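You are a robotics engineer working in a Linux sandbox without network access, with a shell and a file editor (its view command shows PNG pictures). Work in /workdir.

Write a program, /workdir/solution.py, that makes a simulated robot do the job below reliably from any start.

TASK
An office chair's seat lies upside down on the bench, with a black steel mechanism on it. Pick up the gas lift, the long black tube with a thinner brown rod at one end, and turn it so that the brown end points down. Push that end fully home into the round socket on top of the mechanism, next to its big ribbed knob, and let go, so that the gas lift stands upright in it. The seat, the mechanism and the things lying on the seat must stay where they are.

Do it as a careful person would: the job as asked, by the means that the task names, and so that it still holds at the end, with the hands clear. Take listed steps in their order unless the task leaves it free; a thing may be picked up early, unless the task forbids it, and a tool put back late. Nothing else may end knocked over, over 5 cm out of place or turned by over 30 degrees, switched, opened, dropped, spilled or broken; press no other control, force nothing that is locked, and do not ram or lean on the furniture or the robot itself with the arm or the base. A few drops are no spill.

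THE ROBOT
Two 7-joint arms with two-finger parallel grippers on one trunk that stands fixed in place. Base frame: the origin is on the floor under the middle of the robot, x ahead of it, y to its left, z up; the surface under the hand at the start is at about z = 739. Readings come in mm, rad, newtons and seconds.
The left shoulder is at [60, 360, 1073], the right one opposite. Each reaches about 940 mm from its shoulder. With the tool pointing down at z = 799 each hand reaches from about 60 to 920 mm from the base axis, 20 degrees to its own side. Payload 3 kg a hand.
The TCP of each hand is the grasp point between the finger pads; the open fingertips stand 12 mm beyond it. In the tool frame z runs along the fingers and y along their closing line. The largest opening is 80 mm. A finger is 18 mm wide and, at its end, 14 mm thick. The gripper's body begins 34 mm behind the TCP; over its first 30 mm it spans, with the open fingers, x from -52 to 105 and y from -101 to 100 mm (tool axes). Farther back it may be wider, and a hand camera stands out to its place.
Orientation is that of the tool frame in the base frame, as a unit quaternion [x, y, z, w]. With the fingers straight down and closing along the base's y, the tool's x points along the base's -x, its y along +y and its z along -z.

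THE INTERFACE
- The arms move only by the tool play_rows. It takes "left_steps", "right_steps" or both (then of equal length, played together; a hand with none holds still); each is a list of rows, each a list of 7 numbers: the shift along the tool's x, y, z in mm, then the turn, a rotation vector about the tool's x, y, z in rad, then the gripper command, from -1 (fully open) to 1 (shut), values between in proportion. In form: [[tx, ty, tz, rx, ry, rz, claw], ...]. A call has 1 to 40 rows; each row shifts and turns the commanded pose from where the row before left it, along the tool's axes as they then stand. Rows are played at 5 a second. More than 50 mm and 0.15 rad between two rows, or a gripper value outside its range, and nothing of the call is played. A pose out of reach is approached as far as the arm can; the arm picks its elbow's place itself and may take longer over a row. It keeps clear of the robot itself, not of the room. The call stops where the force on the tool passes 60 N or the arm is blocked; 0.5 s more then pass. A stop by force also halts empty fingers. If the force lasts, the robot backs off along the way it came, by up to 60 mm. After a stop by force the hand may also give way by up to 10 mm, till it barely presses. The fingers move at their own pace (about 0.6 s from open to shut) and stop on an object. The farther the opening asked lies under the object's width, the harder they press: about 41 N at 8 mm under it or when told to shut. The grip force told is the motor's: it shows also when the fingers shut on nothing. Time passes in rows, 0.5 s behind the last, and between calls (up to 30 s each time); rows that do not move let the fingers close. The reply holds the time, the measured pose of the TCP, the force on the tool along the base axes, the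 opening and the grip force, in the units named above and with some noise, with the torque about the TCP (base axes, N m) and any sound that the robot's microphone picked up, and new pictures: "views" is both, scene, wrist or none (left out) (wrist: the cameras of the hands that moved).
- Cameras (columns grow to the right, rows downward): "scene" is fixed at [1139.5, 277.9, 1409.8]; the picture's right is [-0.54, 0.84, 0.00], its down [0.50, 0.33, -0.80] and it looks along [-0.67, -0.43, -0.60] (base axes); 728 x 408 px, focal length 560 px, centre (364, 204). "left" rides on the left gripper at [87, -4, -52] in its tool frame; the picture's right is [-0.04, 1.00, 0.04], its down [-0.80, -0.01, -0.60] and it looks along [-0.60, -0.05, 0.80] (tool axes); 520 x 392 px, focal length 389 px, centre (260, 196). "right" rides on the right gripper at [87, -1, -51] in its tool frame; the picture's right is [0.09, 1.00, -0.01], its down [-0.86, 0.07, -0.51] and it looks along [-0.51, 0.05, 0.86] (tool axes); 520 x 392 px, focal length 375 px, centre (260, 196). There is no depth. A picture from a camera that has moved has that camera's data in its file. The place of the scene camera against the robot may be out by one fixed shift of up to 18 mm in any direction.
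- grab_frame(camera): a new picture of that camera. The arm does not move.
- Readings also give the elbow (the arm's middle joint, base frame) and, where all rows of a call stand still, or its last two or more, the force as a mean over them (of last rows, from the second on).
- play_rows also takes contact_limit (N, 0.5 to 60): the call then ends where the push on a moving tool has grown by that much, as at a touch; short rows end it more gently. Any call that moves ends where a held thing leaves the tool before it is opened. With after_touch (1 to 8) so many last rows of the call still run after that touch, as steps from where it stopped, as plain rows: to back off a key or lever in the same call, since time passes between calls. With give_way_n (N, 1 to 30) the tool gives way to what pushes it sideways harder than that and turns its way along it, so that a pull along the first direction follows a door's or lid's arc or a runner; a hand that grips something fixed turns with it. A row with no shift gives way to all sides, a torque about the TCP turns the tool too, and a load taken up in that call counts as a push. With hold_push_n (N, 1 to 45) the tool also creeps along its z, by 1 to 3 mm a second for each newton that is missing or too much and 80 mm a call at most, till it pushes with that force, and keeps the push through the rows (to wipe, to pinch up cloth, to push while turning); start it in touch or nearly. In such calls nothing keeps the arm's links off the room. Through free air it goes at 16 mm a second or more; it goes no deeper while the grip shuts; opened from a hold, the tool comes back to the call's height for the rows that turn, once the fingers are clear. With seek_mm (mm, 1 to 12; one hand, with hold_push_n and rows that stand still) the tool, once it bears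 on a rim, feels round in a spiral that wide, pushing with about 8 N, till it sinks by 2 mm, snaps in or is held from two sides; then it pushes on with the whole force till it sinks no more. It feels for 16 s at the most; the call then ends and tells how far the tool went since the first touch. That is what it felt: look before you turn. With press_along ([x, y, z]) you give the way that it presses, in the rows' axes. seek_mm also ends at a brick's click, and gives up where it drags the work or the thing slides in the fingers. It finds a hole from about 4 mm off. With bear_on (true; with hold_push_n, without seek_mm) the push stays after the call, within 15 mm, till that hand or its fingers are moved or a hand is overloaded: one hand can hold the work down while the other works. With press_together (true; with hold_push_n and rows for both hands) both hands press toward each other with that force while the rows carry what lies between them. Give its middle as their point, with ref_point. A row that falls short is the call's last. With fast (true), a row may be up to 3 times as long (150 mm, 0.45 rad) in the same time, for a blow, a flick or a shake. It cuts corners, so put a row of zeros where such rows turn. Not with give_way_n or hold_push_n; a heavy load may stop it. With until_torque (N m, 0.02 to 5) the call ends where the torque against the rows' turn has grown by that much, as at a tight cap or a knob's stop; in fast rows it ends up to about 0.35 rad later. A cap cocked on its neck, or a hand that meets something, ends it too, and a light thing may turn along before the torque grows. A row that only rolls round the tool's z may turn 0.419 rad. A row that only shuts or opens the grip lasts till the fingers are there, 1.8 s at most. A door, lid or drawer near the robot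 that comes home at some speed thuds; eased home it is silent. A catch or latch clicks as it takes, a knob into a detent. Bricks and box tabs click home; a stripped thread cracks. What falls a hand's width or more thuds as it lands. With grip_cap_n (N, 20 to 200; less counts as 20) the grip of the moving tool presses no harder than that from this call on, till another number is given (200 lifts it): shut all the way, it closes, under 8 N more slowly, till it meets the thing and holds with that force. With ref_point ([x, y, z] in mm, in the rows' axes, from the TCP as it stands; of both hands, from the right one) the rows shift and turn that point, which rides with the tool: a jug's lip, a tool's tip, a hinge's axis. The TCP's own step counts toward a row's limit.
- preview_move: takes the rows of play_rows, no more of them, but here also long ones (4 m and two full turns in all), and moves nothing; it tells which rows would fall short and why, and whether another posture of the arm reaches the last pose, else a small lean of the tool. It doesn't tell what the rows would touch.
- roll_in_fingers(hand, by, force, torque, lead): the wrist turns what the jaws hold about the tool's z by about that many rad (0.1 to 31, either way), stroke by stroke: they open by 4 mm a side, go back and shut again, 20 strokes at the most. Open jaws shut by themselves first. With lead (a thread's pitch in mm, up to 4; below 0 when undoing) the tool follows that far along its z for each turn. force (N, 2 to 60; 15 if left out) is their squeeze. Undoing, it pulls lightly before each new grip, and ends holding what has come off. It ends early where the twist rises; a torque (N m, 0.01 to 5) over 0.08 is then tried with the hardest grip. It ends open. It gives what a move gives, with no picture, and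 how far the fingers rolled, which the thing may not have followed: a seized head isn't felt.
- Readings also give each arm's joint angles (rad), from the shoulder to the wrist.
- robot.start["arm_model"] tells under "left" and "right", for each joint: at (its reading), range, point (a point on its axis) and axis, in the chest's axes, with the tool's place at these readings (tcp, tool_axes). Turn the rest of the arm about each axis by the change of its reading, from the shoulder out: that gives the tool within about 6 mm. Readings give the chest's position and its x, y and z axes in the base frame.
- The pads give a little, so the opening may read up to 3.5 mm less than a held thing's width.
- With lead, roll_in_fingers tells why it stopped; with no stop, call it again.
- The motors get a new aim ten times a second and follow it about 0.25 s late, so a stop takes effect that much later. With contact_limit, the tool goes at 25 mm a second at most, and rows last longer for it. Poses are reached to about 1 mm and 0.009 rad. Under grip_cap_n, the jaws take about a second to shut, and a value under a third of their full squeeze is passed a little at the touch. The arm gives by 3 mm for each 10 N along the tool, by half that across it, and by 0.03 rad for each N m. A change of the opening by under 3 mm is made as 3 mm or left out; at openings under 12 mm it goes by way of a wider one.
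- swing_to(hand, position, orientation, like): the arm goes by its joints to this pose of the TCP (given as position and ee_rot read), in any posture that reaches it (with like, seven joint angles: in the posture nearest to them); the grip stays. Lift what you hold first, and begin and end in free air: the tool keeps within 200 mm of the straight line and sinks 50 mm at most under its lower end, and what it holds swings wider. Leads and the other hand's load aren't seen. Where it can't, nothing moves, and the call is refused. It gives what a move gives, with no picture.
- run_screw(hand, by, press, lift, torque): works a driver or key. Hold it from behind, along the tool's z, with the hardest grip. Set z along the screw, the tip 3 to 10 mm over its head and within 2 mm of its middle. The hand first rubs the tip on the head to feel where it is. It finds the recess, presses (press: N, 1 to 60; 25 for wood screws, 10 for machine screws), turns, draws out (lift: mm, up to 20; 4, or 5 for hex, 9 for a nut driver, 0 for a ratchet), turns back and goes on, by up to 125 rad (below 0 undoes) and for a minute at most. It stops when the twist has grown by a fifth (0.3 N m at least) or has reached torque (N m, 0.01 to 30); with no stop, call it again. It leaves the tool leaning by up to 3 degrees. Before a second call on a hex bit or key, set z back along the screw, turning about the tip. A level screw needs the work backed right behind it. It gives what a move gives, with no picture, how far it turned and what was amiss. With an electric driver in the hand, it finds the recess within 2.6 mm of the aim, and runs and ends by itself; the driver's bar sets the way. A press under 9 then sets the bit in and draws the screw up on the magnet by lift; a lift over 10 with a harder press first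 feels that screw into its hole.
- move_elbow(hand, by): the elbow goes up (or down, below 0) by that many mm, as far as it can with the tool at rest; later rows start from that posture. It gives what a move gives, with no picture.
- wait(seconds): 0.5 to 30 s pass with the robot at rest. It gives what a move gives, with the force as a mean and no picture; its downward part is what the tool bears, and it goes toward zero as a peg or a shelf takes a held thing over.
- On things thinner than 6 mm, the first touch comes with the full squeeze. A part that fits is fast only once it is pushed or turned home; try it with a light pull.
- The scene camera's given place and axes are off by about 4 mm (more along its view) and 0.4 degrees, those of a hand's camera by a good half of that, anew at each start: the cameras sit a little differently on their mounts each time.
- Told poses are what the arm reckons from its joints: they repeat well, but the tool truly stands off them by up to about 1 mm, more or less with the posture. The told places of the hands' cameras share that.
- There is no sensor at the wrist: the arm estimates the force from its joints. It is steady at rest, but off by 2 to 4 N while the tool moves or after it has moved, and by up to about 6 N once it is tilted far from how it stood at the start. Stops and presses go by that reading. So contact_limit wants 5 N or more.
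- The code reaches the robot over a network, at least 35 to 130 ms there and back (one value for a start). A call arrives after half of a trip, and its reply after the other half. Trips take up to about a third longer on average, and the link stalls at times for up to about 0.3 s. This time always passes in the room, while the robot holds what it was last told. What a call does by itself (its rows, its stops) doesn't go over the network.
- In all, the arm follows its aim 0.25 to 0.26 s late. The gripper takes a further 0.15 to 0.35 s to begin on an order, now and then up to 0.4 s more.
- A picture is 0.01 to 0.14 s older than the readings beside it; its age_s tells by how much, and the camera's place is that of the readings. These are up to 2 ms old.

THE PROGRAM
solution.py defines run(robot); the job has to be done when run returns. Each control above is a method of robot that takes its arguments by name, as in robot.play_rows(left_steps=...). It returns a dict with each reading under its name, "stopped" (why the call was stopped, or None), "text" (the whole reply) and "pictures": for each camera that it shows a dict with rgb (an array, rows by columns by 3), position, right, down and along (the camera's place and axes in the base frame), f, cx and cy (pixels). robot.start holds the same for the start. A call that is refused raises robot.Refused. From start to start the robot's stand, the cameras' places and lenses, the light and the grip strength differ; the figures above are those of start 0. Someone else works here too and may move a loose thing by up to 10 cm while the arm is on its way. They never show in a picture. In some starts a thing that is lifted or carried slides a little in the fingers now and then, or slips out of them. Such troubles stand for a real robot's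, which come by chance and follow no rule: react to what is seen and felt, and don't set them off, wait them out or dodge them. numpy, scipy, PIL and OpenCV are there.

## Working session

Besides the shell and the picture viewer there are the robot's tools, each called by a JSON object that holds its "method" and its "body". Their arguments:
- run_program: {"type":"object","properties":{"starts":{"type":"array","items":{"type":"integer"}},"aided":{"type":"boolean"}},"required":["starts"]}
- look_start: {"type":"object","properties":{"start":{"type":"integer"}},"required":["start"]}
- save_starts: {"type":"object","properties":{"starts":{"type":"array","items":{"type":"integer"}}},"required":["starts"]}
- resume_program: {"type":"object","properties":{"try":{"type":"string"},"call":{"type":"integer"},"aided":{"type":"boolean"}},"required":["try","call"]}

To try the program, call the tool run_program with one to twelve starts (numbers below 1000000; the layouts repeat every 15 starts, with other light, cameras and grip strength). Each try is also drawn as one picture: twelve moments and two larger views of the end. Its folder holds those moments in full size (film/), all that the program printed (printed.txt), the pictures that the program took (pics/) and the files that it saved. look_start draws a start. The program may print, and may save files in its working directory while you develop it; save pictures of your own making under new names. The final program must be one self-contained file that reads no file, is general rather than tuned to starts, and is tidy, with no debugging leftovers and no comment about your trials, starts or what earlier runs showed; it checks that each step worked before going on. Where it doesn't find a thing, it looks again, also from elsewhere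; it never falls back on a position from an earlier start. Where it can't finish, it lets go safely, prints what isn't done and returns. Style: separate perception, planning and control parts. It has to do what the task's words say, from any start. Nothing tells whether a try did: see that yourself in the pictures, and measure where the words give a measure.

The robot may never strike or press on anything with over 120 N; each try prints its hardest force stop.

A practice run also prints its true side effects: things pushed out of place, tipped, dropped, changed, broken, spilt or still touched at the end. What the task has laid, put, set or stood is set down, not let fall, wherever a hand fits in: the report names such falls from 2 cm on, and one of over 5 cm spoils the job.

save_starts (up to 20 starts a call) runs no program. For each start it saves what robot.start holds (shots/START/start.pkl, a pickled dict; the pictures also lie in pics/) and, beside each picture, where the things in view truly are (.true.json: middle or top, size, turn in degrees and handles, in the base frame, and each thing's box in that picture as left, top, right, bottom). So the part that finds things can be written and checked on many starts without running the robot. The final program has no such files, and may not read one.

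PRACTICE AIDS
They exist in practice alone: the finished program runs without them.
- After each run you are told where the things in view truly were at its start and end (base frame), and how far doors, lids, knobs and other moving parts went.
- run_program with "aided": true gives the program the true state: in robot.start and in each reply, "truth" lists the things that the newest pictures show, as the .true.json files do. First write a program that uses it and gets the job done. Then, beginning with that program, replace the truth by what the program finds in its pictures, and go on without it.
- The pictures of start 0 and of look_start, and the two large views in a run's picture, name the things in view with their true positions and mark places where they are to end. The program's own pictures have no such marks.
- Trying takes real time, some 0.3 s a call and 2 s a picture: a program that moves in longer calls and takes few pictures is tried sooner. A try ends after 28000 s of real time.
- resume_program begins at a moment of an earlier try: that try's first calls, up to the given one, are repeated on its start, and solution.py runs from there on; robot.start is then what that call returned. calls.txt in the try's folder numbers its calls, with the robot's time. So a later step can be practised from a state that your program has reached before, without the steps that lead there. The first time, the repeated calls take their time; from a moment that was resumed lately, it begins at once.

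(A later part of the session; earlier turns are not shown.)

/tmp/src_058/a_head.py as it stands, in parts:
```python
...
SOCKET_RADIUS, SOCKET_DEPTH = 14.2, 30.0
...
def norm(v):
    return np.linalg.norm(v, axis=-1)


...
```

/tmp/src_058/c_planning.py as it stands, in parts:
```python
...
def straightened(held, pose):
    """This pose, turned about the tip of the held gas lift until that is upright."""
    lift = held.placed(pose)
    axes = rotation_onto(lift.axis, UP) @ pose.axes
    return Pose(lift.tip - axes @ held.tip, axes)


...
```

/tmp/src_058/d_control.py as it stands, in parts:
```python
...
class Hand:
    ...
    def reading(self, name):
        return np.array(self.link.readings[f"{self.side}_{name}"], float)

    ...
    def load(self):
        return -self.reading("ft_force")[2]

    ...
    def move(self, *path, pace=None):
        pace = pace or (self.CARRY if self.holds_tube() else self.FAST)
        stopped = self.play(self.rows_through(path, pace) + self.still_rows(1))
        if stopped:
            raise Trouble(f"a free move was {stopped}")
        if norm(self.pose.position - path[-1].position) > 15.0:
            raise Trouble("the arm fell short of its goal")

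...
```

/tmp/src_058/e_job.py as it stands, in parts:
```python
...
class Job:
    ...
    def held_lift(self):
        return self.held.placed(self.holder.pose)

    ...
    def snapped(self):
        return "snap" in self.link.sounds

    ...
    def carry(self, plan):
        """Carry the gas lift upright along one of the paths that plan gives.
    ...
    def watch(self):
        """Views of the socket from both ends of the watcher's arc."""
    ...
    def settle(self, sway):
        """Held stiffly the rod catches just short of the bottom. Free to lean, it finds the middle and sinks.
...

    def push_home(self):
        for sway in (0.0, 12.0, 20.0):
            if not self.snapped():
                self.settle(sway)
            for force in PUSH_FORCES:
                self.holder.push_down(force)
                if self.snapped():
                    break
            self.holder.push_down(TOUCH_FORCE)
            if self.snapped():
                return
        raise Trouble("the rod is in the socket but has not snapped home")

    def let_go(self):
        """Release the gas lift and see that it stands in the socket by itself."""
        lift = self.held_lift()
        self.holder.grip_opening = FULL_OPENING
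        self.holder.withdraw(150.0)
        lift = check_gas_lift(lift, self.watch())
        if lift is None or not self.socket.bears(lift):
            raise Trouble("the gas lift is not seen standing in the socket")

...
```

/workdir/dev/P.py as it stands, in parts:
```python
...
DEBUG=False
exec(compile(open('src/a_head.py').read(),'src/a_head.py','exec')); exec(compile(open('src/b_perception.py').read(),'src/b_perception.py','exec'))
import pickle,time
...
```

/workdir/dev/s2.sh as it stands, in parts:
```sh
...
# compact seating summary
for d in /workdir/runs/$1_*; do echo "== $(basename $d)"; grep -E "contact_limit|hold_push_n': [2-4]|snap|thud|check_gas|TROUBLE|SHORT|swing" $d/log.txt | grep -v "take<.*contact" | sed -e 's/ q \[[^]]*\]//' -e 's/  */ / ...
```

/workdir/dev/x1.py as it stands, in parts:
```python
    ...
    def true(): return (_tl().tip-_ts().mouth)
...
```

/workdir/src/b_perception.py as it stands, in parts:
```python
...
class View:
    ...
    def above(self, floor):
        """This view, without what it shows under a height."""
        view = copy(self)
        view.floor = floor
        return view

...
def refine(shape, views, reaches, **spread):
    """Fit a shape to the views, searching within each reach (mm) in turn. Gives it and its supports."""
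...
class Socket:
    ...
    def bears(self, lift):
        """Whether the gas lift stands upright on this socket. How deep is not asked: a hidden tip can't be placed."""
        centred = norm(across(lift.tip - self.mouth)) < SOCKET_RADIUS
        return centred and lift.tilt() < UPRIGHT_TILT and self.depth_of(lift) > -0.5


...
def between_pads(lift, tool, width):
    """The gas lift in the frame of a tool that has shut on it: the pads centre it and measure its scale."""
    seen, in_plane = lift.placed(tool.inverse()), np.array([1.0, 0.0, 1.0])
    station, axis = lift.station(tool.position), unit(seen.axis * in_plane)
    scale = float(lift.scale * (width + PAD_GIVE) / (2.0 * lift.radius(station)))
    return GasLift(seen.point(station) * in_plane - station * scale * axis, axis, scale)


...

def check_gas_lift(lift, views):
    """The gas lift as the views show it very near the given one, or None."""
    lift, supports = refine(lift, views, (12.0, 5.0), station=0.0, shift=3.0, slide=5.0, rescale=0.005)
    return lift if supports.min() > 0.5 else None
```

```bash
cd /workdir && python - <<'E'
p='src/b_perception.py'; s=open(p).read()
old=s[s.index('def check_gas_lift'):]
s=s.replace(old,'''def check_gas_lift(lift, socket, views):
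    """The gas lift as the views show it standing in the socket, very near the given one; else None."""
    views = [view.above(socket.mouth[2] + SOCKET_RADIUS) for view in views]
    lift, supports = refine(lift, views, (15.0, 5.0), station=0.0, shift=3.0, slide=5.0, rescale=0.005)
    return lift if supports.min() > 0.5 and socket.bears(lift) else None
''')
open(p,'w').write(s)
p='src/e_job.py'; s=open(p).read()
s=s.replace('''    def push_home(self):
        for sway in (0.0, 12.0, 20.0):
            if not self.snapped():
                self.settle(sway)
''','''    def take_out_lean(self):
        """The snap pulls rod and socket into line, so a tube that is held leaning would drag the mechanism along."""
        hand = self.holder
        lift = check_gas_lift(self.held_lift(), self.socket, self.watch())
        if lift:
            self.held = between_pads(lift, hand.pose, hand.reading("grip_width"))
            hand.move(straightened(self.held, hand.pose), pace=Hand.CREEP)

    def push_home(self):
        for sway in (0.0, 12.0, 20.0):
            if not self.snapped():
                self.settle(sway)
            if not self.snapped():
                self.take_out_lean()
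''')
s=s.replace('''        lift = check_gas_lift(lift, self.watch())
        if lift is None or not self.socket.bears(lift):
''','''        if check_gas_lift(lift, self.socket, self.watch()) is None:
''')
open(p,'w').write(s)
E
./mk.sh dev/wrap.py; diff -r src /tmp/src_058
```

```text
1518 solution.py
diff -r src/b_perception.py /tmp/src_058/b_perception.py
13c13
<         self.pivot, self.floor = self.eye, -np.inf
---
>         self.pivot = self.eye
31,36d30
<     def above(self, floor):
<         """This view, without what it shows under a height."""
<         view = copy(self)
<         view.floor = floor
<         return view
< 
52,53c46
<         framed = np.all((pixels > border) & (pixels < self.size - border), axis=-1)
<         return framed & (self.depth(points) > 20.0) & (points[..., 2] > self.floor)
---
>         return (self.depth(points) > 20.0) & np.all((pixels > border) & (pixels < self.size - border), axis=-1)
488,492c481,484
< def check_gas_lift(lift, socket, views):
<     """The gas lift as the views show it standing in the socket, very near the given one; else None."""
<     views = [view.above(socket.mouth[2] + SOCKET_RADIUS) for view in views]
<     lift, supports = refine(lift, views, (15.0, 5.0), station=0.0, shift=3.0, slide=5.0, rescale=0.005)
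<     return lift if supports.min() > 0.5 and socket.bears(lift) else None
---
> def check_gas_lift(lift, views):
>     """The gas lift as the views show it very near the given one, or None."""
>     lift, supports = refine(lift, views, (12.0, 5.0), station=0.0, shift=3.0, slide=5.0, rescale=0.005)
>     return lift if supports.min() > 0.5 else None
diff -r src/e_job.py /tmp/src_058/e_job.py
322,329d321
<     def take_out_lean(self):
<         """The snap pulls rod and socket into line, so a tube that is held leaning would drag the mechanism along."""
<         hand = self.holder
<         lift = check_gas_lift(self.held_lift(), self.socket, self.watch())
<         if lift:
<             self.held = between_pads(lift, hand.pose, hand.reading("grip_width"))
<             hand.move(straightened(self.held, hand.pose), pace=Hand.CREEP)
< 
334,335d325
<             if not self.snapped():
<                 self.take_out_lean()
350c340,341
<         if check_gas_lift(lift, self.socket, self.watch()) is None:
---
>         lift = check_gas_lift(lift, self.watch())
>         if lift is None or not self.socket.bears(lift):
```

{"method": "run_program", "body": {"starts": [300,278,139,34,104,121], "aided": true}}

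```text
start 300: the program ran to its end; ended at 134 s after 94 calls; force stops 0; side effects: none; picture: runs/063_start300/film.png
truly, at the start (base frame, mm): tilt housing middle [739.0, 71.0, 852.0], turned to -0.0 degrees (shut 0.0, open 10.0); tilt tension knob middle [693.0, 76.0, 908.0], turned to 0.0 degrees (shut 0.0, open 720.0); machine screw middle [634.0, 29.0, 830.0], turned -97.0 degrees; machine screw middle [744.0, 160.0, 824.0], turned 73.0 degrees; chair tilt mechanism middle [760.0, 68.0, 840.0], turned -97.0 degrees; gas lift outer tube middle [777.0, -291.0, 1028.0], slid to -0.0 (shut 0.0, open 106.0); long cross-head screwdriver middle [616.0, -30.0, 832.0], turned -21.0 degrees; chair seat middle [754.0, 68.0, 785.0], turned -97.0 degrees; seat height lever middle [755.0, -154.0, 867.0], turned to -0.0 degrees (shut 0.0, open 9.0); gas lift middle [777.0, -291.0, 835.0], turned -98.0 degrees
truly, at the end (base frame, mm): tilt housing middle [739.0, 71.0, 852.0], turned to -0.0 degrees (shut 0.0, open 10.0); gas lift outer tube middle [785.0, 65.0, 1154.0], slid to -0.0 (shut 0.0, open 106.0); gas lift middle [785.0, 65.0, 962.0], turned -41.0 degrees; tilt tension knob middle [693.0, 76.0, 908.0], turned to 0.0 degrees (shut 0.0, open 720.0); machine screw middle [634.0, 29.0, 830.0], turned -97.0 degrees; long cross-head screwdriver middle [616.0, -30.0, 832.0], turned -21.0 degrees; machine screw middle [744.0, 160.0, 824.0], turned 73.0 degrees; chair tilt mechanism middle [760.0, 68.0, 840.0], turned -97.0 degrees; seat height lever middle [755.0, -154.0, 867.0], turned to -0.0 degrees (shut 0.0, open 9.0); chair seat middle [754.0, 68.0, 785.0], turned -97.0 degrees
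truly, parts that move: tilt housing turns from 0 (shut) to 10 (open) degrees: -0 at the start, -0 to -0 on the way, -0 at the end; tilt tension knob turns from 0 (shut) to 720 (open) degrees: 0 at the start, 0 to 0 on the way, 0 at the end; gas lift outer tube slides from 0 (shut) to 106 (open) mm: -0 at the start, -0 to -0 on the way, -0 at the end; seat height lever turns from 0 (shut) to 9 (open) degrees: -0 at the start, -0 to -0 on the way, -0 at the end; castor wheel turns from 0 (shut) to 360 (open) degrees: 0 at the start, 0 to 0 on the way, 0 at the end
Done: the gas lift stands in the socket, pushed home.

start 278: the program ran to its end; ended at 248 s after 174 calls; force stops 0; side effects: none; picture: runs/063_start278/film.png
truly, at the start (base frame, mm): tilt housing middle [724.0, 52.0, 859.0], turned to -0.0 degrees (shut 0.0, open 10.0); tilt tension knob middle [677.0, 56.0, 916.0], turned to 0.0 degrees (shut 0.0, open 720.0); gas lift outer tube middle [766.0, -297.0, 1036.0], slid to -0.0 (shut 0.0, open 107.0); machine screw middle [725.0, 141.0, 831.0], turned 75.0 degrees; machine screw middle [619.0, 6.0, 837.0], turned -95.0 degrees; kitchen roll middle [596.0, -456.0, 869.0], turned -85.0 degrees; chair tilt mechanism middle [745.0, 50.0, 847.0], turned -95.0 degrees; seat height lever middle [748.0, -173.0, 875.0], turned to -0.0 degrees (shut 0.0, open 9.0); long cross-head screwdriver middle [604.0, -54.0, 840.0], turned -19.0 degrees; chair seat middle [739.0, 50.0, 793.0], turned -95.0 degrees; gas lift middle [766.0, -297.0, 842.0], turned -99.0 degrees
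truly, at the end (base frame, mm): tilt housing middle [725.0, 50.0, 859.0], turned to -0.0 degrees (shut 0.0, open 10.0); gas lift outer tube middle [771.0, 46.0, 1163.0], slid to -0.0 (shut 0.0, open 107.0); gas lift middle [771.0, 46.0, 970.0], turned -40.0 degrees; tilt tension knob middle [678.0, 54.0, 916.0], turned to 0.0 degrees (shut 0.0, open 720.0); machine screw middle [619.0, 6.0, 837.0], turned -95.0 degrees; long cross-head screwdriver middle [603.0, -54.0, 839.0], turned -19.0 degrees; machine screw middle [725.0, 141.0, 831.0], turned 75.0 degrees; chair tilt mechanism middle [746.0, 48.0, 847.0], turned -95.0 degrees; seat height lever middle [747.0, -175.0, 875.0], turned to -0.0 degrees (shut 0.0, open 9.0); chair seat middle [739.0, 50.0, 793.0], turned -95.0 degrees
truly, parts that move: tilt housing turns from 0 (shut) to 10 (open) degrees: -0 at the start, -0 to -0 on the way, -0 at the end; tilt tension knob turns from 0 (shut) to 720 (open) degrees: 0 at the start, 0 to 0 on the way, 0 at the end; gas lift outer tube slides from 0 (shut) to 107 (open) mm: -0 at the start, -0 to -0 on the way, -0 at the end; seat height lever turns from 0 (shut) to 9 (open) degrees: -0 at the start, -0 to -0 on the way, -0 at the end; castor wheel turns from 0 (shut) to 360 (open) degrees: 0 at the start, 0 to 0 on the way, 0 at the end
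Setback: the gas lift did not come up with the fingers.
Setback: the gas lift did not come up with the fingers.
Done: the gas lift stands in the socket, pushed home.

start 139: the program ran to its end; ended at 492 s after 471 calls; force stops 0; side effects: none; picture: runs/063_start139/film.png
truly, at the start (base frame, mm): tilt housing middle [817.0, 191.0, 740.0], turned to -0.0 degrees (shut 0.0, open 10.0); tilt tension knob middle [776.0, 187.0, 789.0], turned to 0.0 degrees (shut 0.0, open 720.0); gas lift outer tube middle [660.0, -114.0, 665.0], slid to -0.0 (shut 0.0, open 93.0); machine screw middle [733.0, 136.0, 721.0], turned -85.0 degrees; machine screw middle [805.0, 268.0, 716.0], turned 84.0 degrees; long cross-head screwdriver middle [728.0, 82.0, 723.0], turned -10.0 degrees; chair tilt mechanism middle [835.0, 192.0, 730.0], turned -85.0 degrees; gas lift middle [828.0, -110.0, 665.0], turned -89.0 degrees; chair seat middle [830.0, 191.0, 682.0], turned -85.0 degrees; seat height lever middle [869.0, 1.0, 753.0], turned to -0.0 degrees (shut 0.0, open 9.0)
truly, at the end (base frame, mm): tilt housing middle [819.0, 182.0, 740.0], turned to -0.0 degrees (shut 0.0, open 10.0)
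truly, parts that move: tilt housing turns from 0 (shut) to 10 (open) degrees: -0 at the start, -0 to -0 on the way, -0 at the end; tilt tension knob turns from 0 (shut) to 720 (open) degrees: 0 at the start, 0 to 0 on the way, 0 at the end; gas lift outer tube slides from 0 (shut) to 93 (open) mm: -0 at the start, -0 to -0 on the way, -0 at the end; seat height lever turns from 0 (shut) to 9 (open) degrees: -0 at the start, -0 to -0 on the way, -0 at the end; castor wheel turns from 0 (shut) to 360 (open) degrees: 0 at the start, 0 to 0 on the way, 0 at the end; castor wheel turns from 0 (shut) to 360 (open) degrees: 0 at the start, 0 to 0 on the way, 0 at the end; castor wheel turns from 0 (shut) to 360 (open) degrees: 0 at the start, 0 to 0 on the way, 0 at the end
Setback: the gas lift slipped out of the fingers.
Setback: no hand reaches the gas lift.
Setback: no hand reaches the gas lift.
Setback: no hand reaches the gas lift.
Setback: no hand reaches the gas lift.
Setback: no hand reaches the gas lift.
Setback: no hand reaches the gas lift.
Not done: the gas lift is not home in the socket.

start 34: the program ran to its end; ended at 178 s after 124 calls; force stops 0; side effects: none; picture: runs/063_start34/film.png
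truly, at the start (base frame, mm): tilt housing middle [752.0, 185.0, 854.0], turned to -0.0 degrees (shut 0.0, open 10.0); gas lift outer tube middle [861.0, -168.0, 1031.0], slid to -0.0 (shut 0.0, open 107.0); kitchen roll middle [702.0, -341.0, 864.0], turned 166.0 degrees; gas lift middle [861.0, -168.0, 837.0], turned -89.0 degrees; seat height lever middle [812.0, -34.0, 869.0], turned to -0.0 degrees (shut 0.0, open 9.0); tilt tension knob middle [705.0, 181.0, 911.0], turned to 0.0 degrees (shut 0.0, open 720.0); long cross-head screwdriver middle [650.0, 60.0, 834.0], turned -10.0 degrees; lid middle [722.0, -573.0, 965.0], turned -169.0 degrees; machine screw middle [656.0, 122.0, 832.0], turned -85.0 degrees; machine screw middle [738.0, 274.0, 826.0], turned 84.0 degrees; sponge middle [866.0, -389.0, 758.0]; chair tilt mechanism middle [773.0, 187.0, 842.0], turned -85.0 degrees; water bottle middle [722.0, -573.0, 855.0], turned -169.0 degrees; chair seat middle [767.0, 185.0, 787.0], turned -85.0 degrees
truly, at the end (base frame, mm): tilt housing middle [752.0, 185.0, 854.0], turned to -0.0 degrees (shut 0.0, open 10.0); gas lift outer tube middle [799.0, 189.0, 1159.0], slid to -0.0 (shut 0.0, open 107.0); gas lift middle [799.0, 189.0, 965.0], turned 23.0 degrees; tilt tension knob middle [705.0, 181.0, 911.0], turned to 0.0 degrees (shut 0.0, open 720.0); machine screw middle [656.0, 122.0, 832.0], turned -85.0 degrees; machine screw middle [738.0, 274.0, 826.0], turned 84.0 degrees; long cross-head screwdriver middle [650.0, 60.0, 834.0], turned -10.0 degrees; chair tilt mechanism middle [773.0, 187.0, 842.0], turned -85.0 degrees; seat height lever middle [812.0, -34.0, 869.0], turned to -0.0 degrees (shut 0.0, open 9.0); chair seat middle [767.0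, 185.0, 787.0], turned -85.0 degrees
truly, parts that move: tilt housing turns from 0 (shut) to 10 (open) degrees: -0 at the start, -0 to -0 on the way, -0 at the end; gas lift outer tube slides from 0 (shut) to 107 (open) mm: -0 at the start, -0 to -0 on the way, -0 at the end; seat height lever turns from 0 (shut) to 9 (open) degrees: -0 at the start, -0 to -0 on the way, -0 at the end; tilt tension knob turns from 0 (shut) to 720 (open) degrees: 0 at the start, 0 to 0 on the way, 0 at the end; castor wheel turns from 0 (shut) to 360 (open) degrees: 0 at the start, 0 to 0 on the way, 0 at the end
Done: the gas lift stands in the socket, pushed home.

start 104: the program ran to its end; ended at 119 s after 82 calls; force stops 0; side effects: none; picture: runs/063_start104/film.png
truly, at the start (base frame, mm): tilt housing middle [712.0, 88.0, 857.0], turned to -0.0 degrees (shut 0.0, open 10.0); gas lift outer tube middle [760.0, -277.0, 1034.0], slid to -0.0 (shut 0.0, open 107.0); tilt tension knob middle [665.0, 90.0, 914.0], turned to 0.0 degrees (shut 0.0, open 720.0); machine screw middle [711.0, 178.0, 829.0], turned 76.0 degrees; machine screw middle [609.0, 39.0, 835.0], turned -93.0 degrees; seat height lever middle [742.0, -136.0, 872.0], turned to -0.0 degrees (shut 0.0, open 9.0); gas lift middle [760.0, -277.0, 840.0], turned -88.0 degrees; chair tilt mechanism middle [733.0, 87.0, 845.0], turned -93.0 degrees; long cross-head screwdriver middle [595.0, -21.0, 837.0], turned -18.0 degrees; chair seat middle [728.0, 86.0, 790.0], turned -93.0 degrees
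truly, at the end (base frame, mm): tilt housing middle [712.0, 88.0, 857.0], turned to -0.0 degrees (shut 0.0, open 10.0); gas lift outer tube middle [759.0, 85.0, 1161.0], slid to -0.0 (shut 0.0, open 107.0); gas lift middle [759.0, 85.0, 967.0], turned -28.0 degrees; tilt tension knob middle [665.0, 90.0, 914.0], turned to 0.0 degrees (shut 0.0, open 720.0); machine screw middle [609.0, 39.0, 835.0], turned -93.0 degrees; long cross-head screwdriver middle [595.0, -21.0, 837.0], turned -18.0 degrees; chair tilt mechanism middle [733.0, 87.0, 845.0], turned -93.0 degrees; machine screw middle [711.0, 178.0, 829.0], turned 76.0 degrees; seat height lever middle [742.0, -136.0, 872.0], turned to -0.0 degrees (shut 0.0, open 9.0); chair seat middle [728.0, 86.0, 790.0], turned -93.0 degrees
truly, parts that move: tilt housing turns from 0 (shut) to 10 (open) degrees: -0 at the start, -0 to -0 on the way, -0 at the end; gas lift outer tube slides from 0 (shut) to 107 (open) mm: -0 at the start, -0 to -0 on the way, -0 at the end; tilt tension knob turns from 0 (shut) to 720 (open) degrees: 0 at the start, 0 to 0 on the way, 0 at the end; seat height lever turns from 0 (shut) to 9 (open) degrees: -0 at the start, -0 to -0 on the way, -0 at the end; castor wheel turns from 0 (shut) to 360 (open) degrees: 0 at the start, 0 to 0 on the way, 0 at the end
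Done: the gas lift stands in the socket, pushed home.

start 121: the program ran to its end; ended at 312 s after 225 calls; force stops 0; side effects: none; picture: runs/063_start121/film.png
truly, at the start (base frame, mm): tilt housing middle [742.0, 202.0, 778.0], turned to -0.0 degrees (shut 0.0, open 10.0); gas lift outer tube middle [553.0, -125.0, 700.0], slid to -0.0 (shut 0.0, open 97.0); tilt tension knob middle [700.0, 202.0, 830.0], turned to 0.0 degrees (shut 0.0, open 720.0); seat height lever middle [782.0, 1.0, 793.0], turned to -0.0 degrees (shut 0.0, open 9.0); long cross-head screwdriver middle [642.0, 97.0, 761.0], turned -14.0 degrees; machine screw middle [652.0, 152.0, 759.0], turned -90.0 degrees; gas lift middle [727.0, -108.0, 700.0], turned -84.0 degrees; machine screw middle [736.0, 283.0, 753.0], turned 80.0 degrees; chair tilt mechanism middle [761.0, 202.0, 768.0], turned -90.0 degrees
truly, at the end (base frame, mm): tilt housing middle [742.0, 202.0, 778.0], turned to -0.0 degrees (shut 0.0, open 10.0); gas lift outer tube middle [785.0, 202.0, 1054.0], slid to -0.0 (shut 0.0, open 97.0); gas lift middle [785.0, 202.0, 879.0], turned -131.0 degrees; tilt tension knob middle [700.0, 202.0, 830.0], turned to 0.0 degrees (shut 0.0, open 720.0); machine screw middle [652.0, 152.0, 759.0], turned -90.0 degrees; long cross-head screwdriver middle [642.0, 97.0, 761.0], turned -14.0 degrees; chair tilt mechanism middle [761.0, 202.0, 768.0], turned -90.0 degrees; machine screw middle [736.0, 283.0, 753.0], turned 80.0 degrees; seat height lever middle [782.0, 1.0, 793.0], turned to -0.0 degrees (shut 0.0, open 9.0); chair seat middle [756.0, 202.0, 718.0], turned -90.0 degrees
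truly, parts that move: tilt housing turns from 0 (shut) to 10 (open) degrees: -0 at the start, -0 to -0 on the way, -0 at the end; gas lift outer tube slides from 0 (shut) to 97 (open) mm: -0 at the start, -0 to -0 on the way, -0 at the end; tilt tension knob turns from 0 (shut) to 720 (open) degrees: 0 at the start, 0 to 0 on the way, 0 at the end; seat height lever turns from 0 (shut) to 9 (open) degrees: -0 at the start, -0 to -0 on the way, -0 at the end; castor wheel turns from 0 (shut) to 360 (open) degrees: 0 at the start, 0 to 0 on the way, 0 at the end; castor wheel turns from 0 (shut) to 360 (open) degrees: 0 at the start, 0 to 0 on the way, 0 at the end; castor wheel turns from 0 (shut) to 360 (open) degrees: 0 at the start, 0 to 0 on the way, 0 at the end
Setback: the gas lift slipped out of the fingers.
Setback: the gas lift did not come up with the fingers.
Done: the gas lift stands in the socket, pushed home.
```

View /workdir/runs/063_start139/film.png

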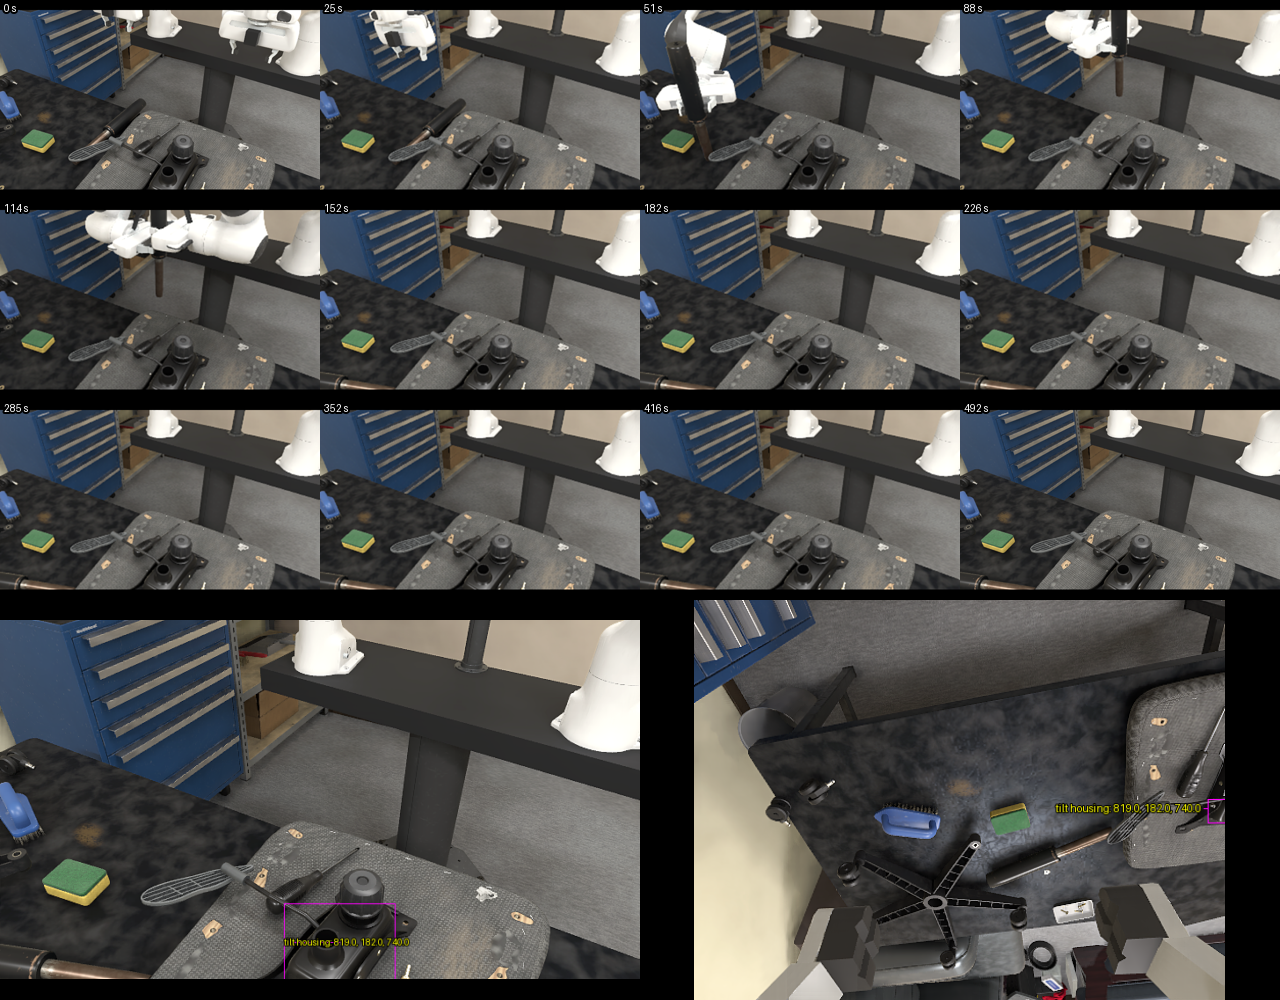

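```bash
cd /workdir && awk '/TROUBLE/{n++} n<2' runs/063_start139/log.txt | grep -v "look \|preview\|survey" | sed -e 's/ q \[[^]]*\]//' | cut -c1-230 | tail -70
```

```text
    >> find_gas_lift lift [ 923.86 -111.09  658.41] ax [-57.29  -0.89   0.96] k 0.977 err tip [12.38 -3.08 -6.59] s260 [-0.31 -1.28 -2.34] k 1.053
    >> find_socket sock [868.46 197.81 776.63] k 0.993 err [13.46  3.81 -3.65] k 1.070
22 t 21.7 choose_grip<pick play_ l  [ 430.2  360.8 1252.5] F [-1.9 -2.5  1. ] w 80.0   
24 t 25.0 pick play_ r  [ 735.2 -154.4  939.1] F [1.4 1.  1.5] w 80.0   
25 t 26.6 reach_round<pick play_ r  [ 735.1 -154.5  939.1] F [1.5 1.1 1.4] w 66.0   
26 t 29.6 reach_round<pick play_ r {'contact_limit': 8.0} [ 734.4 -153.3  879.6] F [ 1.2  0.2 -0.9] w 66.0   
    >> follow_gas_lift lift [ 922.85 -110.43  658.78] ax [-57.29  -0.68   0.92] k 0.978 err tip [11.38 -2.42 -6.22] s260 [-1.58  0.31 -2.13] k 1.054
28 t 34.1 reach_round<pick play_ r {'contact_limit': 8.0} [ 732.6 -136.4  790.4] F [ 1.   1.6 -0.7] w 66.0   
    >> follow_gas_lift lift [ 924.01 -110.45  661.11] ax [-57.29  -0.83   0.49] k 0.979 err tip [12.54 -2.44 -3.89] s260 [-0.87 -0.39 -1.73] k 1.055
30 t 37.4 reach_round<pick play_ r {'contact_limit': 8.0} [ 730.9 -125.2  727.5] F [ 1.1  0.4 -2.2] w 66.0   
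    >> follow_gas_lift lift [ 925.35 -111.83  661.52] ax [-57.3   -0.36   0.57] k 0.979 err tip [13.88 -3.82 -3.48] s260 [ 0.58  0.35 -0.93] k 1.055
32 t 40.9 reach_round<pick play_ r {'contact_limit': 8.0} [ 731.3 -113.8  664.1] F [-3.   0.1 -0.9] w 66.0   
33 t 43.0 grasp<pick play_ r  [ 731.3 -113.7  664.2] F [-2.3  0.4 -0.8] w 45.5   
34 t 44.3 lift_off<pick play_ r  [ 731.6 -113.9  679.1] F [  0.4   1.5 -10.9] w 45.5   
38 t 51.5 turn_upright<raise_upright play_ r  [ 913.5 -113.7  870.7] F [  0.    0.5 -10.3] w 45.3   
40 t 53.6 check_hold<raise_upright play_ l  [ 433.3  104.9 1249.8] F [-1.7 -0.6  2.1] w 80.0   
43 t 55.6 check_hold<raise_upright play_ l  [ 491.6  216.2 1335.2] F [-1.2 -1.1  0.4] w 80.0   
46 t 57.5 check_hold<raise_upright play_ l  [ 419.4  336.2 1259.9] F [-1.2 -0.7  0.7] w 80.0   
49 t 59.8 check_hold<raise_upright play_ l  [ 430.7  360.5 1253.5] F [-2.4  0.4  0.4] w 80.0   
    >> locate_held lift [ 920.21 -108.75  690.64] ax [-1.17 -0.78 57.28] k 0.930 err tip [1.24 2.75 2.11] s260 [2.01 0.9  2.69] k 1.002
50 t 61.2 straighten<raise_upright play_ r  [ 917.6 -111.5  875.5] F [-0.3  0.2 -9.5] w 45.3   
51 t 64.9 raise_upright play_ r {'contact_limit': 8.0} [ 918.  -111.9  952.3] F [  0.1  -0.4 -10.6] w 45.3   
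53 t 67.1 check_hold<raise_upright play_ l  [ 435.9  105.  1259.9] F [-1.6 -1.1  0.6] w 80.0   
56 t 69.0 check_hold<raise_upright play_ l  [ 491.9  216.1 1341.5] F [-2.8 -2.3  0.4] w 80.0   
59 t 70.9 check_hold<raise_upright play_ l  [ 421.6  336.6 1269.1] F [-1.6 -1.1 -0.4] w 80.0   
62 t 73.2 check_hold<raise_upright play_ l  [ 430.7  359.7 1252.9] F [-1.1  0.4  0.6] w 80.0   
    >> locate_held lift [ 922.37 -108.42  769.21] ax [-0.21 -0.02 57.3 ] k 0.930 err tip [ 2.88  3.08 -1.29] s260 [ 3.41  1.58 -0.7 ] k 1.002
66 t 88.4 carry<pass_over play_ r {'contact_limit': 8.0} [599.9  -4.8 957.7] F [ 0.   1.9 -8.6] w 45.3   
69 t 93.0 pass_over<bring_to_socket play_ l  [ 491.7  214.9 1028.6] F [-0.1 -0.6  1.8] w 80.0   
71 t 94.2 pass_over<bring_to_socket play_ l  [ 491.7  214.9 1028.8] F [-0.3 -0.6  1.8] w 80.0   
74 t 96.1 pass_over<bring_to_socket play_ l  [ 600.1  242.3 1028.1] F [-0.6 -0.4  2.1] w 80.0   
    >> locate_held lift [597.13   1.8  775.87] ax [ 0.76 -0.63 57.29] k 0.930 err tip [-1.38  6.29  4.37] s260 [0.39 2.19 4.92] k 1.002
76 t 97.8 reach_round<pass_over play_ l  [ 600.9  241.6 1028.3] F [-0.7  0.   2.3] w 80.0   
77 t 100.2 reach_round<pass_over play_ l {'contact_limit': 8.0} [ 599.4  200.  1016.7] F [ 0.1 -1.5  1.7] w 80.0   
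    >> follow_gas_lift lift [597.74   2.52 775.64] ax [ 0.71 -0.74 57.29] k 0.931 err tip [0.73 7.01 4.13] s260 [0.87 2.45 4.97] k 1.004
79 t 104.2 reach_round<pass_over play_ l {'contact_limit': 8.0} [ 601.3  121.4 1016.7] F [0.1 1.1 1.7] w 80.0   
    >> follow_gas_lift lift [597.92   3.53 775.24] ax [ 0.75 -0.82 57.29] k 0.933 err tip [0.91 8.03 3.73] s260 [1.24 3.15 5.06] k 1.006
81 t 107.2 reach_round<pass_over play_ l {'contact_limit': 8.0} [ 601.5   66.  1016. ] F [ 1.9 -0.8  1.5] w 80.0   
    >> follow_gas_lift lift [598.83   4.94 774.6 ] ax [ 0.59 -0.8  57.29] k 0.935 err tip [1.82 9.43 3.09] s260 [1.47 4.6  5.08] k 1.008
83 t 110.7 reach_round<pass_over play_ l {'contact_limit': 8.0} [ 601.8    2.5 1014.9] F [-0.3 -1.1  2.4] w 80.0   
84 t 112.7 grasp<pass_over play_ l  [ 600.9    2.5 1014.9] F [-4.4 -1.1  2.6] w 45.3   
85 t 114.1 pass_over<bring_to_socket play_ r  [600.1  -4.3 957.8] F [ 0.7  2.  -0.5] w 66.5   
86 t 116.1 pass_over<bring_to_socket play_ r  [599.3 -64.8 958.4] F [0.8 2.7 1.3] w 66.5   
87 t 118.0 pass_over<bring_to_socket play_ r  [ 598.8 -234.3 1046.1] F [-2.   3.4 -0.1] w 66.5   
89 t 121.9 pass_over<bring_to_socket play_ r  [ 429.5 -359.2 1254.1] F [-0.5  1.3  0.2] w 66.5   
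91 t 134.7 carry<bring_to_socket play_ l {'contact_limit': 8.0} [ 875.    84.6 1018. ] F [ 0.1 -0.5  1.5] w 9.9  stopped in row 32 (left hand): the held thing left the tool; the commanded pose is now the measured one 
!! TROUBLE the gas lift slipped out of the fingers
92 t 136.3 clear_empty_hands wait r  [ 429.6 -359.2 1253.9] F [ 0.5  1.2 -1.5] w 66.5 thud  
94 t 137.5 clear_empty_hands play_ r  [ 430.5 -360.3 1252.9] F [ 0.1  1.7 -1.4] w 66.5   
95 t 139.6 clear_empty_hands play_ l  [ 874.9   84.3 1017.7] F [ 0.3 -0.4  1.6] w 80.0   
96 t 141.8 clear_empty_hands play_ l  [ 851.3  139.6 1017.2] F [-0.2 -1.1  0.6] w 80.0   
97 t 143.6 clear_empty_hands play_ l  [ 784.9  296.7 1101. ] F [-0.1 -1.2  1.7] w 80.0   
99 t 148.0 clear_empty_hands play_ l  [ 429.7  360.8 1253.1] F [-1.9 -1.1  0.6] w 80.0   
    >> find_gas_lift lift [999.62 -32.65 648.3 ] ax [ 23.51 -52.22   2.02] k 0.940 err tip [-32.69  78.53  66.45] s260 [ 120.47 -164.88 -159.35] k 1.013
    >> find_socket sock [871.22 184.84 776.17] k 1.004 err [13.22  2.84 -4.11] k 1.082
121 t 168.6 choose_grip<pick play_ l  [ 429.9  360.3 1253.3] F [-2.9  0.1  1. ] w 80.0   
127 t 172.4 choose_grip<pick swing r  [ 429.8 -359.8 1253. ] F [ 0.2 -0.5 -0.1] w 66.5   
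129 t 174.5 choose_grip<pick swing r  [ 430.  -359.4 1253.2] F [-0.8  2.4 -1.9] w 66.5   
131 t 176.0 choose_grip<pick swing r  [ 430.3 -359.9 1253. ] F [-1.1  0.2 -1. ] w 66.5   
133 t 177.7 choose_grip<pick swing r  [ 429.6 -359.5 1252.6] F [ 0.2  1.2 -0.4] w 66.5   
135 t 182.1 choose_grip<pick swing r  [ 430.2 -359.5 1253.1] F [-1.6  0.7 -1.1] w 66.5   
138 t 185.0 choose_grip<pick play_ r  [ 429.5 -361.  1252.9] F [ 0.3  1.1 -1.3] w 66.5   
144 t 188.6 choose_grip<pick swing l  [ 430.1  359.8 1253.2] F [-2.2 -1.3  1.1] w 80.0   
146 t 189.8 choose_grip<pick swing l  [ 430.4  360.  1252.3] F [-0.5 -0.1  0.4] w 80.0   
148 t 191.3 choose_grip<pick swing l  [ 430.3  359.6 1252.4] F [-3.  -0.7  1.5] w 80.0   
150 t 192.7 choose_grip<pick swing l  [ 430.1  360.2 1252.7] F [-3.  -1.1 -0.1] w 80.0   
152 t 197.0 choose_grip<pick swing l  [ 430.2  359.8 1252.5] F [-2.  -1.2  0.3] w 80.0   
```

```bash
cd /workdir && for s in 300 278 34 104 121; do echo == $s; grep -A30 "grasp<settle" runs/063_start$s/log.txt | grep -v "look \|preview\|watch<\|let_go" | sed -e 's/ q \[[^]]*\]//' -e 's/ t [0-9.]*//' -e "s/'hold_push_n': //" | cut -c1-175; done
```

```text
== 300
81 grasp<settle play_ r  [ 785.1   64.2 1092.5] F [-2.6  0.3  6.2] w 52.7   
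    >> check_gas_lift lift [785.05  64.9  865.05] ax [-0.01 -0.04 57.3 ] k 1.073 err tip [ 0.05 -0.6   0.55] s260 [0.01 0.64 3.72] k 1.011
85 take_out_lean<push_home play_ r  [ 785.1   64.2 1092.5] F [-2.4 -0.1  6.4] w 52.7   
86 push_home play_ r {25.0} [ 785.1   64.4 1092.5] F [-3.6 -0.4 25.6] w 52.7   
87 push_home play_ r {35.0} [ 785.3   64.6 1093.4] F [-3.1  0.3 35.8] w 52.7 snap  
88 push_home play_ r {8.0} [ 785.3   64.6 1093.4] F [-3.9 -0.9  8. ] w 52.7   
    >> check_gas_lift lift [785.7   64.15 866.49] ax [-0.12  0.51 57.3 ] k 1.074 err tip [ 0.7  -0.85 -0.01] s260 [0.13 1.66 3.27] k 1.012
== 278
161 grasp<settle play_ r  [ 773.1   44.6 1100.8] F [ 6.8 -2.3  5. ] w 53.0   
    >> check_gas_lift lift [772.88  45.35 871.27] ax [-0.48 -0.25 57.3 ] k 1.079 err tip [ 1.88 -3.13 -0.74] s260 [-0.47 -0.08  2.56] k 1.012
165 take_out_lean<push_home play_ r  [ 774.5   44.7 1101.1] F [ 5.2 -0.2  5.8] w 52.9   
166 push_home play_ r {25.0} [ 775.4   45.2 1101. ] F [ 4.1 -0.3 25.2] w 52.9   
167 push_home play_ r {35.0} [ 774.5   45.7 1101. ] F [ 5.6 -0.5 34.7] w 52.8 snap  
168 push_home play_ r {8.0} [ 774.5   45.7 1101. ] F [5.7 0.5 8.4] w 52.8   
    >> check_gas_lift lift [773.65  44.93 872.02] ax [-0.48  0.16 57.3 ] k 1.078 err tip [ 2.65 -1.07 -1.98] s260 [ 0.29 -0.31  0.83] k 1.010
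== 34
112 grasp<settle play_ l  [ 798.4  187.9 1096.2] F [0.7 0.5 1.7] w 52.8   
    >> check_gas_lift lift [796.95 190.21 869.45] ax [ 0.3  -0.04 57.3 ] k 1.076 err tip [-2.05  1.21  2.95] s260 [-0.57  1.03  3.82] k 1.003
116 take_out_lean<push_home play_ l  [ 797.7  188.3 1096.2] F [3.6 0.9 1.4] w 52.8   
117 push_home play_ l {25.0} [ 797.9  188.  1096.4] F [ 2.8  1.1 25.1] w 52.5 snap  
118 push_home play_ l {8.0} [ 797.9  188.  1096.4] F [2.1 1.2 7.6] w 52.5   
    >> check_gas_lift lift [797.87 190.26 869.8 ] ax [ 0.05  0.31 57.3 ] k 1.076 err tip [-1.13  1.26  1.3 ] s260 [-0.88  2.78  2.22] k 1.003
== 104
70 grasp<settle play_ r  [ 751.8   84.5 1096. ] F [ 0.  -0.3 -0.2] w 52.1   
    >> check_gas_lift lift [757.82  85.06 871.79] ax [ 0.29  0.52 57.3 ] k 1.062 err tip [-1.18  0.56  1.79] s260 [0.23 1.64 0.47] k 0.995
74 take_out_lean<push_home play_ r  [ 751.1   84.5 1096.3] F [ 1.  -1.1 -1.4] w 52.1   
75 push_home play_ r {25.0} [ 751.8   84.  1097.5] F [-0.2 -2.1 24.6] w 52.1 snap  
76 push_home play_ r {8.0} [ 751.8   84.  1097.5] F [ 0.7 -1.6  7.5] w 52.1   
    >> check_gas_lift lift [760.23  85.02 872.67] ax [-0.33  0.05 57.3 ] k 1.062 err tip [1.23 0.02 1.67] s260 [-0.34  0.24  0.37] k 0.995
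== 121
213 grasp<settle play_ r  [786.6 203.3 995.3] F [ 1.7 -3.  -1.2] w 47.2   
    >> check_gas_lift lift [786.72 202.42 791.82] ax [-0.24  0.31 57.3 ] k 0.964 err tip [ 2.72 -0.58  1.82] s260 [1.65 0.75 1.09] k 0.997
217 take_out_lean<push_home play_ r  [787.2 202.7 995.3] F [ 1.7 -3.1 -2. ] w 47.2   
218 push_home play_ r {25.0} [786.8 202.6 996. ] F [ 0.9 -3.2 25.7] w 47.2 snap  
219 push_home play_ r {8.0} [786.8 202.6 996. ] F [ 0.9 -3.4  8.6] w 47.2   
    >> check_gas_lift lift [787.24 202.68 792.3 ] ax [-0.37 -0.07 57.3 ] k 0.964 err tip [2.24 0.68 0.3 ] s260 [ 0.63  0.36 -0.44] k 0.997
```

```bash
cd /workdir && cat dev/slipstat.py; python dev/slipstat.py 30 | cut -c1-200 | tail -60
```

```text
import glob,re,os,sys
lo=int(sys.argv[1]) if len(sys.argv)>1 else 0
for d in sorted(glob.glob('runs/*')):
    if int(os.path.basename(d)[:3])<lo or not os.path.exists(d+'/log.txt'): continue
    src=open(d+'/solution.py').read()
    hook='H' if src.split("open('rec.pkl','wb'))")[-1].strip() else ' '
    ev=[]
    for l in open(d+'/log.txt'):
        m=re.match(r'(\d+) t ([\d.]+) (\S+) ',l)
        if m and ('thud' in l or 'left the tool' in l or ('stopped' in l and m[3].startswith('carry'))):
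            p=re.search(r'\[([^\]]*)\] F',l)[1].split(); w=re.search(r' w ([\d.]+)',l)[1]
            ev.append(f"{m[3].split('<')[0][:7]}({float(p[0]):.0f},{float(p[1]):.0f},{float(p[2]):.0f} w{float(w):.0f})")
        elif 'slipped' in l: ev.append('LOST')
    pr=open(d+'/printed.txt').read()
    if ev: print(os.path.basename(d).replace('start',''),hook,' '.join(ev),'OK' if 'Done' in pr else 'FAIL')
038_124   raise_u(730,-110,707 w0) LOST carry(860,103,1033 w46) OK
038_126   raise_u(626,-187,776 w6) LOST OK
038_139   raise_u(782,-114,814 w0) LOST FAIL
039_139   carry(877,84,1019 w46) OK
040_145   raise_u(714,-166,768 w0) LOST raise_u(725,-195,785 w0) LOST raise_u(685,-171,759 w0) LOST carry(862,-4,1017 w46) OK
040_146   raise_u(662,-66,761 w0) LOST check_h(425,106,1249 w80) carry(790,147,1025 w45) OK
040_151   raise_u(635,-126,866 w0) LOST OK
040_154   carry(854,98,1033 w46) OK
040_156   raise_u(613,-185,750 w23) LOST raise_u(624,-181,767 w0) LOST raise_u(630,-179,780 w0) LOST carry(788,-38,1006 w48) OK
040_160   carry(867,5,1011 w45) OK
040_161   raise_u(666,-67,763 w8) LOST carry(755,107,1021 w46) OK
040_162   raise_u(689,-137,900 w0) LOST carry(817,-220,1048 w51) LOST FAIL
041_139   raise_u(759,-113,782 w0) LOST raise_u(662,-203,805 w0) LOST FAIL
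041_145   carry(774,-8,1008 w45) OK
042_139 H carry(768,-92,960 w13) LOST raise_u(738,-177,958 w45) carry(697,-128,1043 w45) check_h(420,88,1242 w80) LOST FAIL
043_211   carry(784,74,1066 w47) OK
043_214   carry(863,81,1025 w45) OK
043_215   carry(802,-225,987 w48) raise_u(802,-226,1104 w0) LOST carry(873,-228,1099 w46) LOST OK
043_218   LOST clear_e(430,360,1254 w80) raise_u(653,-242,784 w0) LOST raise_u(642,-240,752 w28) LOST OK
043_219   check_h(391,316,1281 w80) OK
043_220   carry(865,34,1024 w45) OK
043_221   carry(672,-18,1013 w46) LOST carry(790,146,1029 w45) OK
044_223   raise_u(781,-277,1088 w51) carry(778,-68,1242 w51) LOST OK
044_224   raise_u(762,-274,1234 w42) raise_u(754,-281,1250 w20) LOST raise_u(749,-277,1314 w18) LOST clear_e(749,-277,1314 w0) pass_ov(680,-355,1255 w72) OK
044_226   turn_up(645,-128,820 w0) LOST OK
044_227   carry(807,-15,1006 w49) carry(805,18,1079 w43) OK
044_229   carry(805,75,1184 w52) OK
044_230   raise_u(731,-269,1248 w42) FAIL
044_235   carry(868,61,1026 w45) OK
044_236   carry(782,195,1035 w45) OK
045_211 H carry(787,73,1066 w47) FAIL
045_229 H renew_g(862,-170,1225 w52) carry(804,73,1184 w52) put_bac(849,-168,1239 w0) LOST FAIL
046_241   raise_u(813,-116,1011 w47) OK
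046_242   turn_up(705,-165,846 w10) LOST turn_up(781,-251,991 w0) LOST carry(882,-193,1002 w47) OK
046_244   carry(862,106,1032 w46) OK
046_250   carry(864,18,1022 w45) OK
047_251   carry(729,137,1185 w52) OK
047_256   turn_up(631,-123,764 w0) LOST turn_up(634,-121,780 w0) LOST OK
047_257   turn_up(662,-157,799 w0) LOST OK
047_259   carry(862,117,1030 w45) OK
047_260   LOST carry(801,-268,1250 w52) LOST OK
049_279   LOST LOST LOST LOST LOST LOST FAIL
052_34   carry(803,118,1199 w53) OK
053_279   turn_up(794,-338,948 w0) LOST clear_e(645,-92,1197 w80) clear_e(640,141,1271 w80) clear_e(429,360,1254 w80) turn_up(481,54,950 w0) LOST turn_up(478,40,953 w0) LOST OK
054_279   turn_up(841,-354,896 w0) LOST carry(723,19,1193 w52) OK
055_1000   carry(876,-112,1141 w54) OK
055_230   carry(772,-270,1139 w54) LOST turn_up(860,-391,1014 w0) LOST carry(692,-49,1210 w53) OK
055_245   check_h(675,341,1152 w80) carry(741,-270,1183 w50) LOST OK
055_278   carry(786,-301,1128 w54) carry(860,-221,1128 w51) OK
056_112   turn_up(594,-144,781 w0) LOST turn_up(608,-132,826 w0) LOST turn_up(592,-144,798 w39) LOST OK
056_124   carry(899,-105,969 w48) carry(860,96,1042 w46) OK
056_162   turn_up(620,-141,804 w0) LOST OK
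056_215   turn_up(620,-211,783 w0) LOST carry(828,-228,993 w48) raise_u(827,-228,986 w48) raise_u(823,-228,1002 w45) carry(825,-21,1030 w45) FAIL
056_229   carry(804,74,1199 w53) OK
056_271   carry(787,98,1071 w47) OK
056_279   carry(816,-224,1140 w52) OK
056_34   carry(804,119,1210 w53) OK
063_121   turn_up(631,-118,764 w12) LOST raise_u(819,-126,964 w49) OK
063_139   carry(875,85,1018 w10) LOST clear_e(430,-359,1254 w66) FAIL
063_34   carry(804,107,1200 w53) OK
```

```bash
cd /workdir && cat > dev/depth.py <<'E'
import glob,re,os,sys,numpy as np
def vec(s): return np.array(s.split(),float)
rows=[]
for d in sorted(glob.glob('runs/*')):
    if int(os.path.basename(d)[:3])<30 or not os.path.exists(d+'/log.txt'): continue
    pos=[];true=None;ev=[]
    for l in open(d+'/log.txt'):
        m=re.match(r'(\d+) t ([\d.]+) (\S+) ',l)
        f=re.search(r'follow_gas_lift lift \[(.*?)\] ax \[(.*?)\] k ([\d.]+) err tip \[(.*?)\] s260 \[(.*?)\]',l)
        if f:
            tip,ax,k=vec(f[1]),vec(f[2])/57.3,float(f[3]); a=tip-vec(f[4]); b=tip+260*k*ax-vec(f[5]); true=(a,(b-a)/np.linalg.norm(b-a))
        if m and m[3].startswith('reach_round'): pos.append(vec(re.search(r'\[([^\]]*)\] F',l)[1]))
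        if m and m[3].startswith('grasp<') and 'settle' not in m[3] and true is not None and len(pos)>1:
            z=pos[-1]-pos[-2]; z-=true[1]*(z@true[1]); z/=np.linalg.norm(z); p=vec(re.search(r'\[([^\]]*)\] F',l)[1])
            kind='P' if 'pass' in m[3] else 'S' if true[1][2]>.8 else 'L'
            dep=(true[0]-p)@z; ev.append(f'{kind}{dep:+.1f}'); rows.append((kind,dep)); true=None
        if m and ('thud' in l or 'left the tool' in l or ('stopped' in l and m[3].startswith('carry'))): ev.append(m[3][:5])
        elif 'slipped' in l: ev.append('LOST')
    if any(e[0] in 'PSL' and e!='LOST' for e in ev): print(os.path.basename(d).replace('start',''),' '.join(ev))
for k in 'PSL':
    a=np.array([d for kk,d in rows if kk==k]); print(k,len(a),a.mean().round(1),a.std().round(1),a.min().round(1),a.max().round(1))
E
python dev/depth.py | cut -c1-150 | tail -70
```

```text
045_211 L+0.3 S+1.4 carry S+2.3
045_229 S+1.9 renew S+2.2 S+2.5 S+2.2 S+1.2 carry S-0.6 put_b LOST
052_15 S-1.0
052_34 S+3.3 P-1.9 carry
053_279 L-2.0 turn_ LOST L-1.1 P-1.5 clear clear clear L-1.5 turn_ LOST L-1.3 turn_ LOST L-1.9
054_279 L-1.6 turn_ LOST L-0.7 P-2.0 carry
063_104 S+4.9
063_121 L-0.5 turn_ LOST L+0.0 S-0.3 raise
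063_139 L-0.5 P+5.5 carry LOST clear
063_278 S+1.4 S-1.0 S-0.9
063_300 S-1.2
063_34 S+2.2 P+0.0 carry
P 5 0.0 2.8 -2.0 5.5
S 17 1.2 1.7 -1.2 4.9
L 11 -1.0 0.7 -2.0 0.3
```

```bash
cd /workdir && cat > dev/depth2.py <<'E'
import glob,re,os,sys,pickle,numpy as np
from multiprocessing import Pool
def one(d):
    log=open(d+'/log.txt').read()
    if not re.search('thud|left the tool|slipped|carry.*stopped',log): return
    R=[(a,r) for n,a,r in pickle.load(open(d+'/rec.pkl','rb'))[1] if n=='locate_held' and r is not None]
    ev=[];i=0
    for l in log.split('\n'):
        m=re.match(r'(\d+) t ([\d.]+) (\S+) ',l)
        if '>> locate_held' in l and i<len(R):
            a,r=R[i]; i+=1
            tog=isinstance(r,list); r=r[1] if tog else r
            p,A=a[1][1],a[1][2]; tip,ax,k=r[1:]; st=(p-tip)@ax; q=(tip+st*ax-p)@A
            if not tog or not ev or ev[-1][0]!='T': ev.append(f"{'T' if tog else ''}{st/k:.0f}/{q[2]:+.0f}")
        if m and m[3].startswith('grasp<') and 'settle' not in m[3]: ev.append('P' if 'pass' in m[3] else 'G')
        if m and ('thud' in l or 'left the tool' in l or ('stopped' in l and m[3].startswith('carry'))): ev.append(m[3][:5])
        elif 'slipped' in l: ev.append('LOST')
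    return os.path.basename(d).replace('start','')+' '+' '.join(ev)
D=[d for d in sorted(glob.glob('runs/*')) if int(os.path.basename(d)[:3])>=40 and os.path.exists(d+'/rec.pkl')]
for o in Pool(6).map(one,D):
    if o and 'carry' in o: print(o[:170])
E
python dev/depth2.py
```

```text
multiprocessing.pool.RemoteTraceback: 
"""
Traceback (most recent call last):
  File "/workdir/dev/depth2.py", line 13, in one
    p,A=a[1][1],a[1][2]; tip,ax,k=r[1:]; st=(p-tip)@ax; q=(tip+st*ax-p)@A
        ~~~~^^^
TypeError: 'float' object is not subscriptable
"""

The above exception was the direct cause of the following exception:

Traceback (most recent call last):
  File "/workdir/dev/depth2.py", line 20, in <module>
    for o in Pool(6).map(one,D):
             ~~~~~~~~~~~^^^^^^^
TypeError: 'float' object is not subscriptable
```

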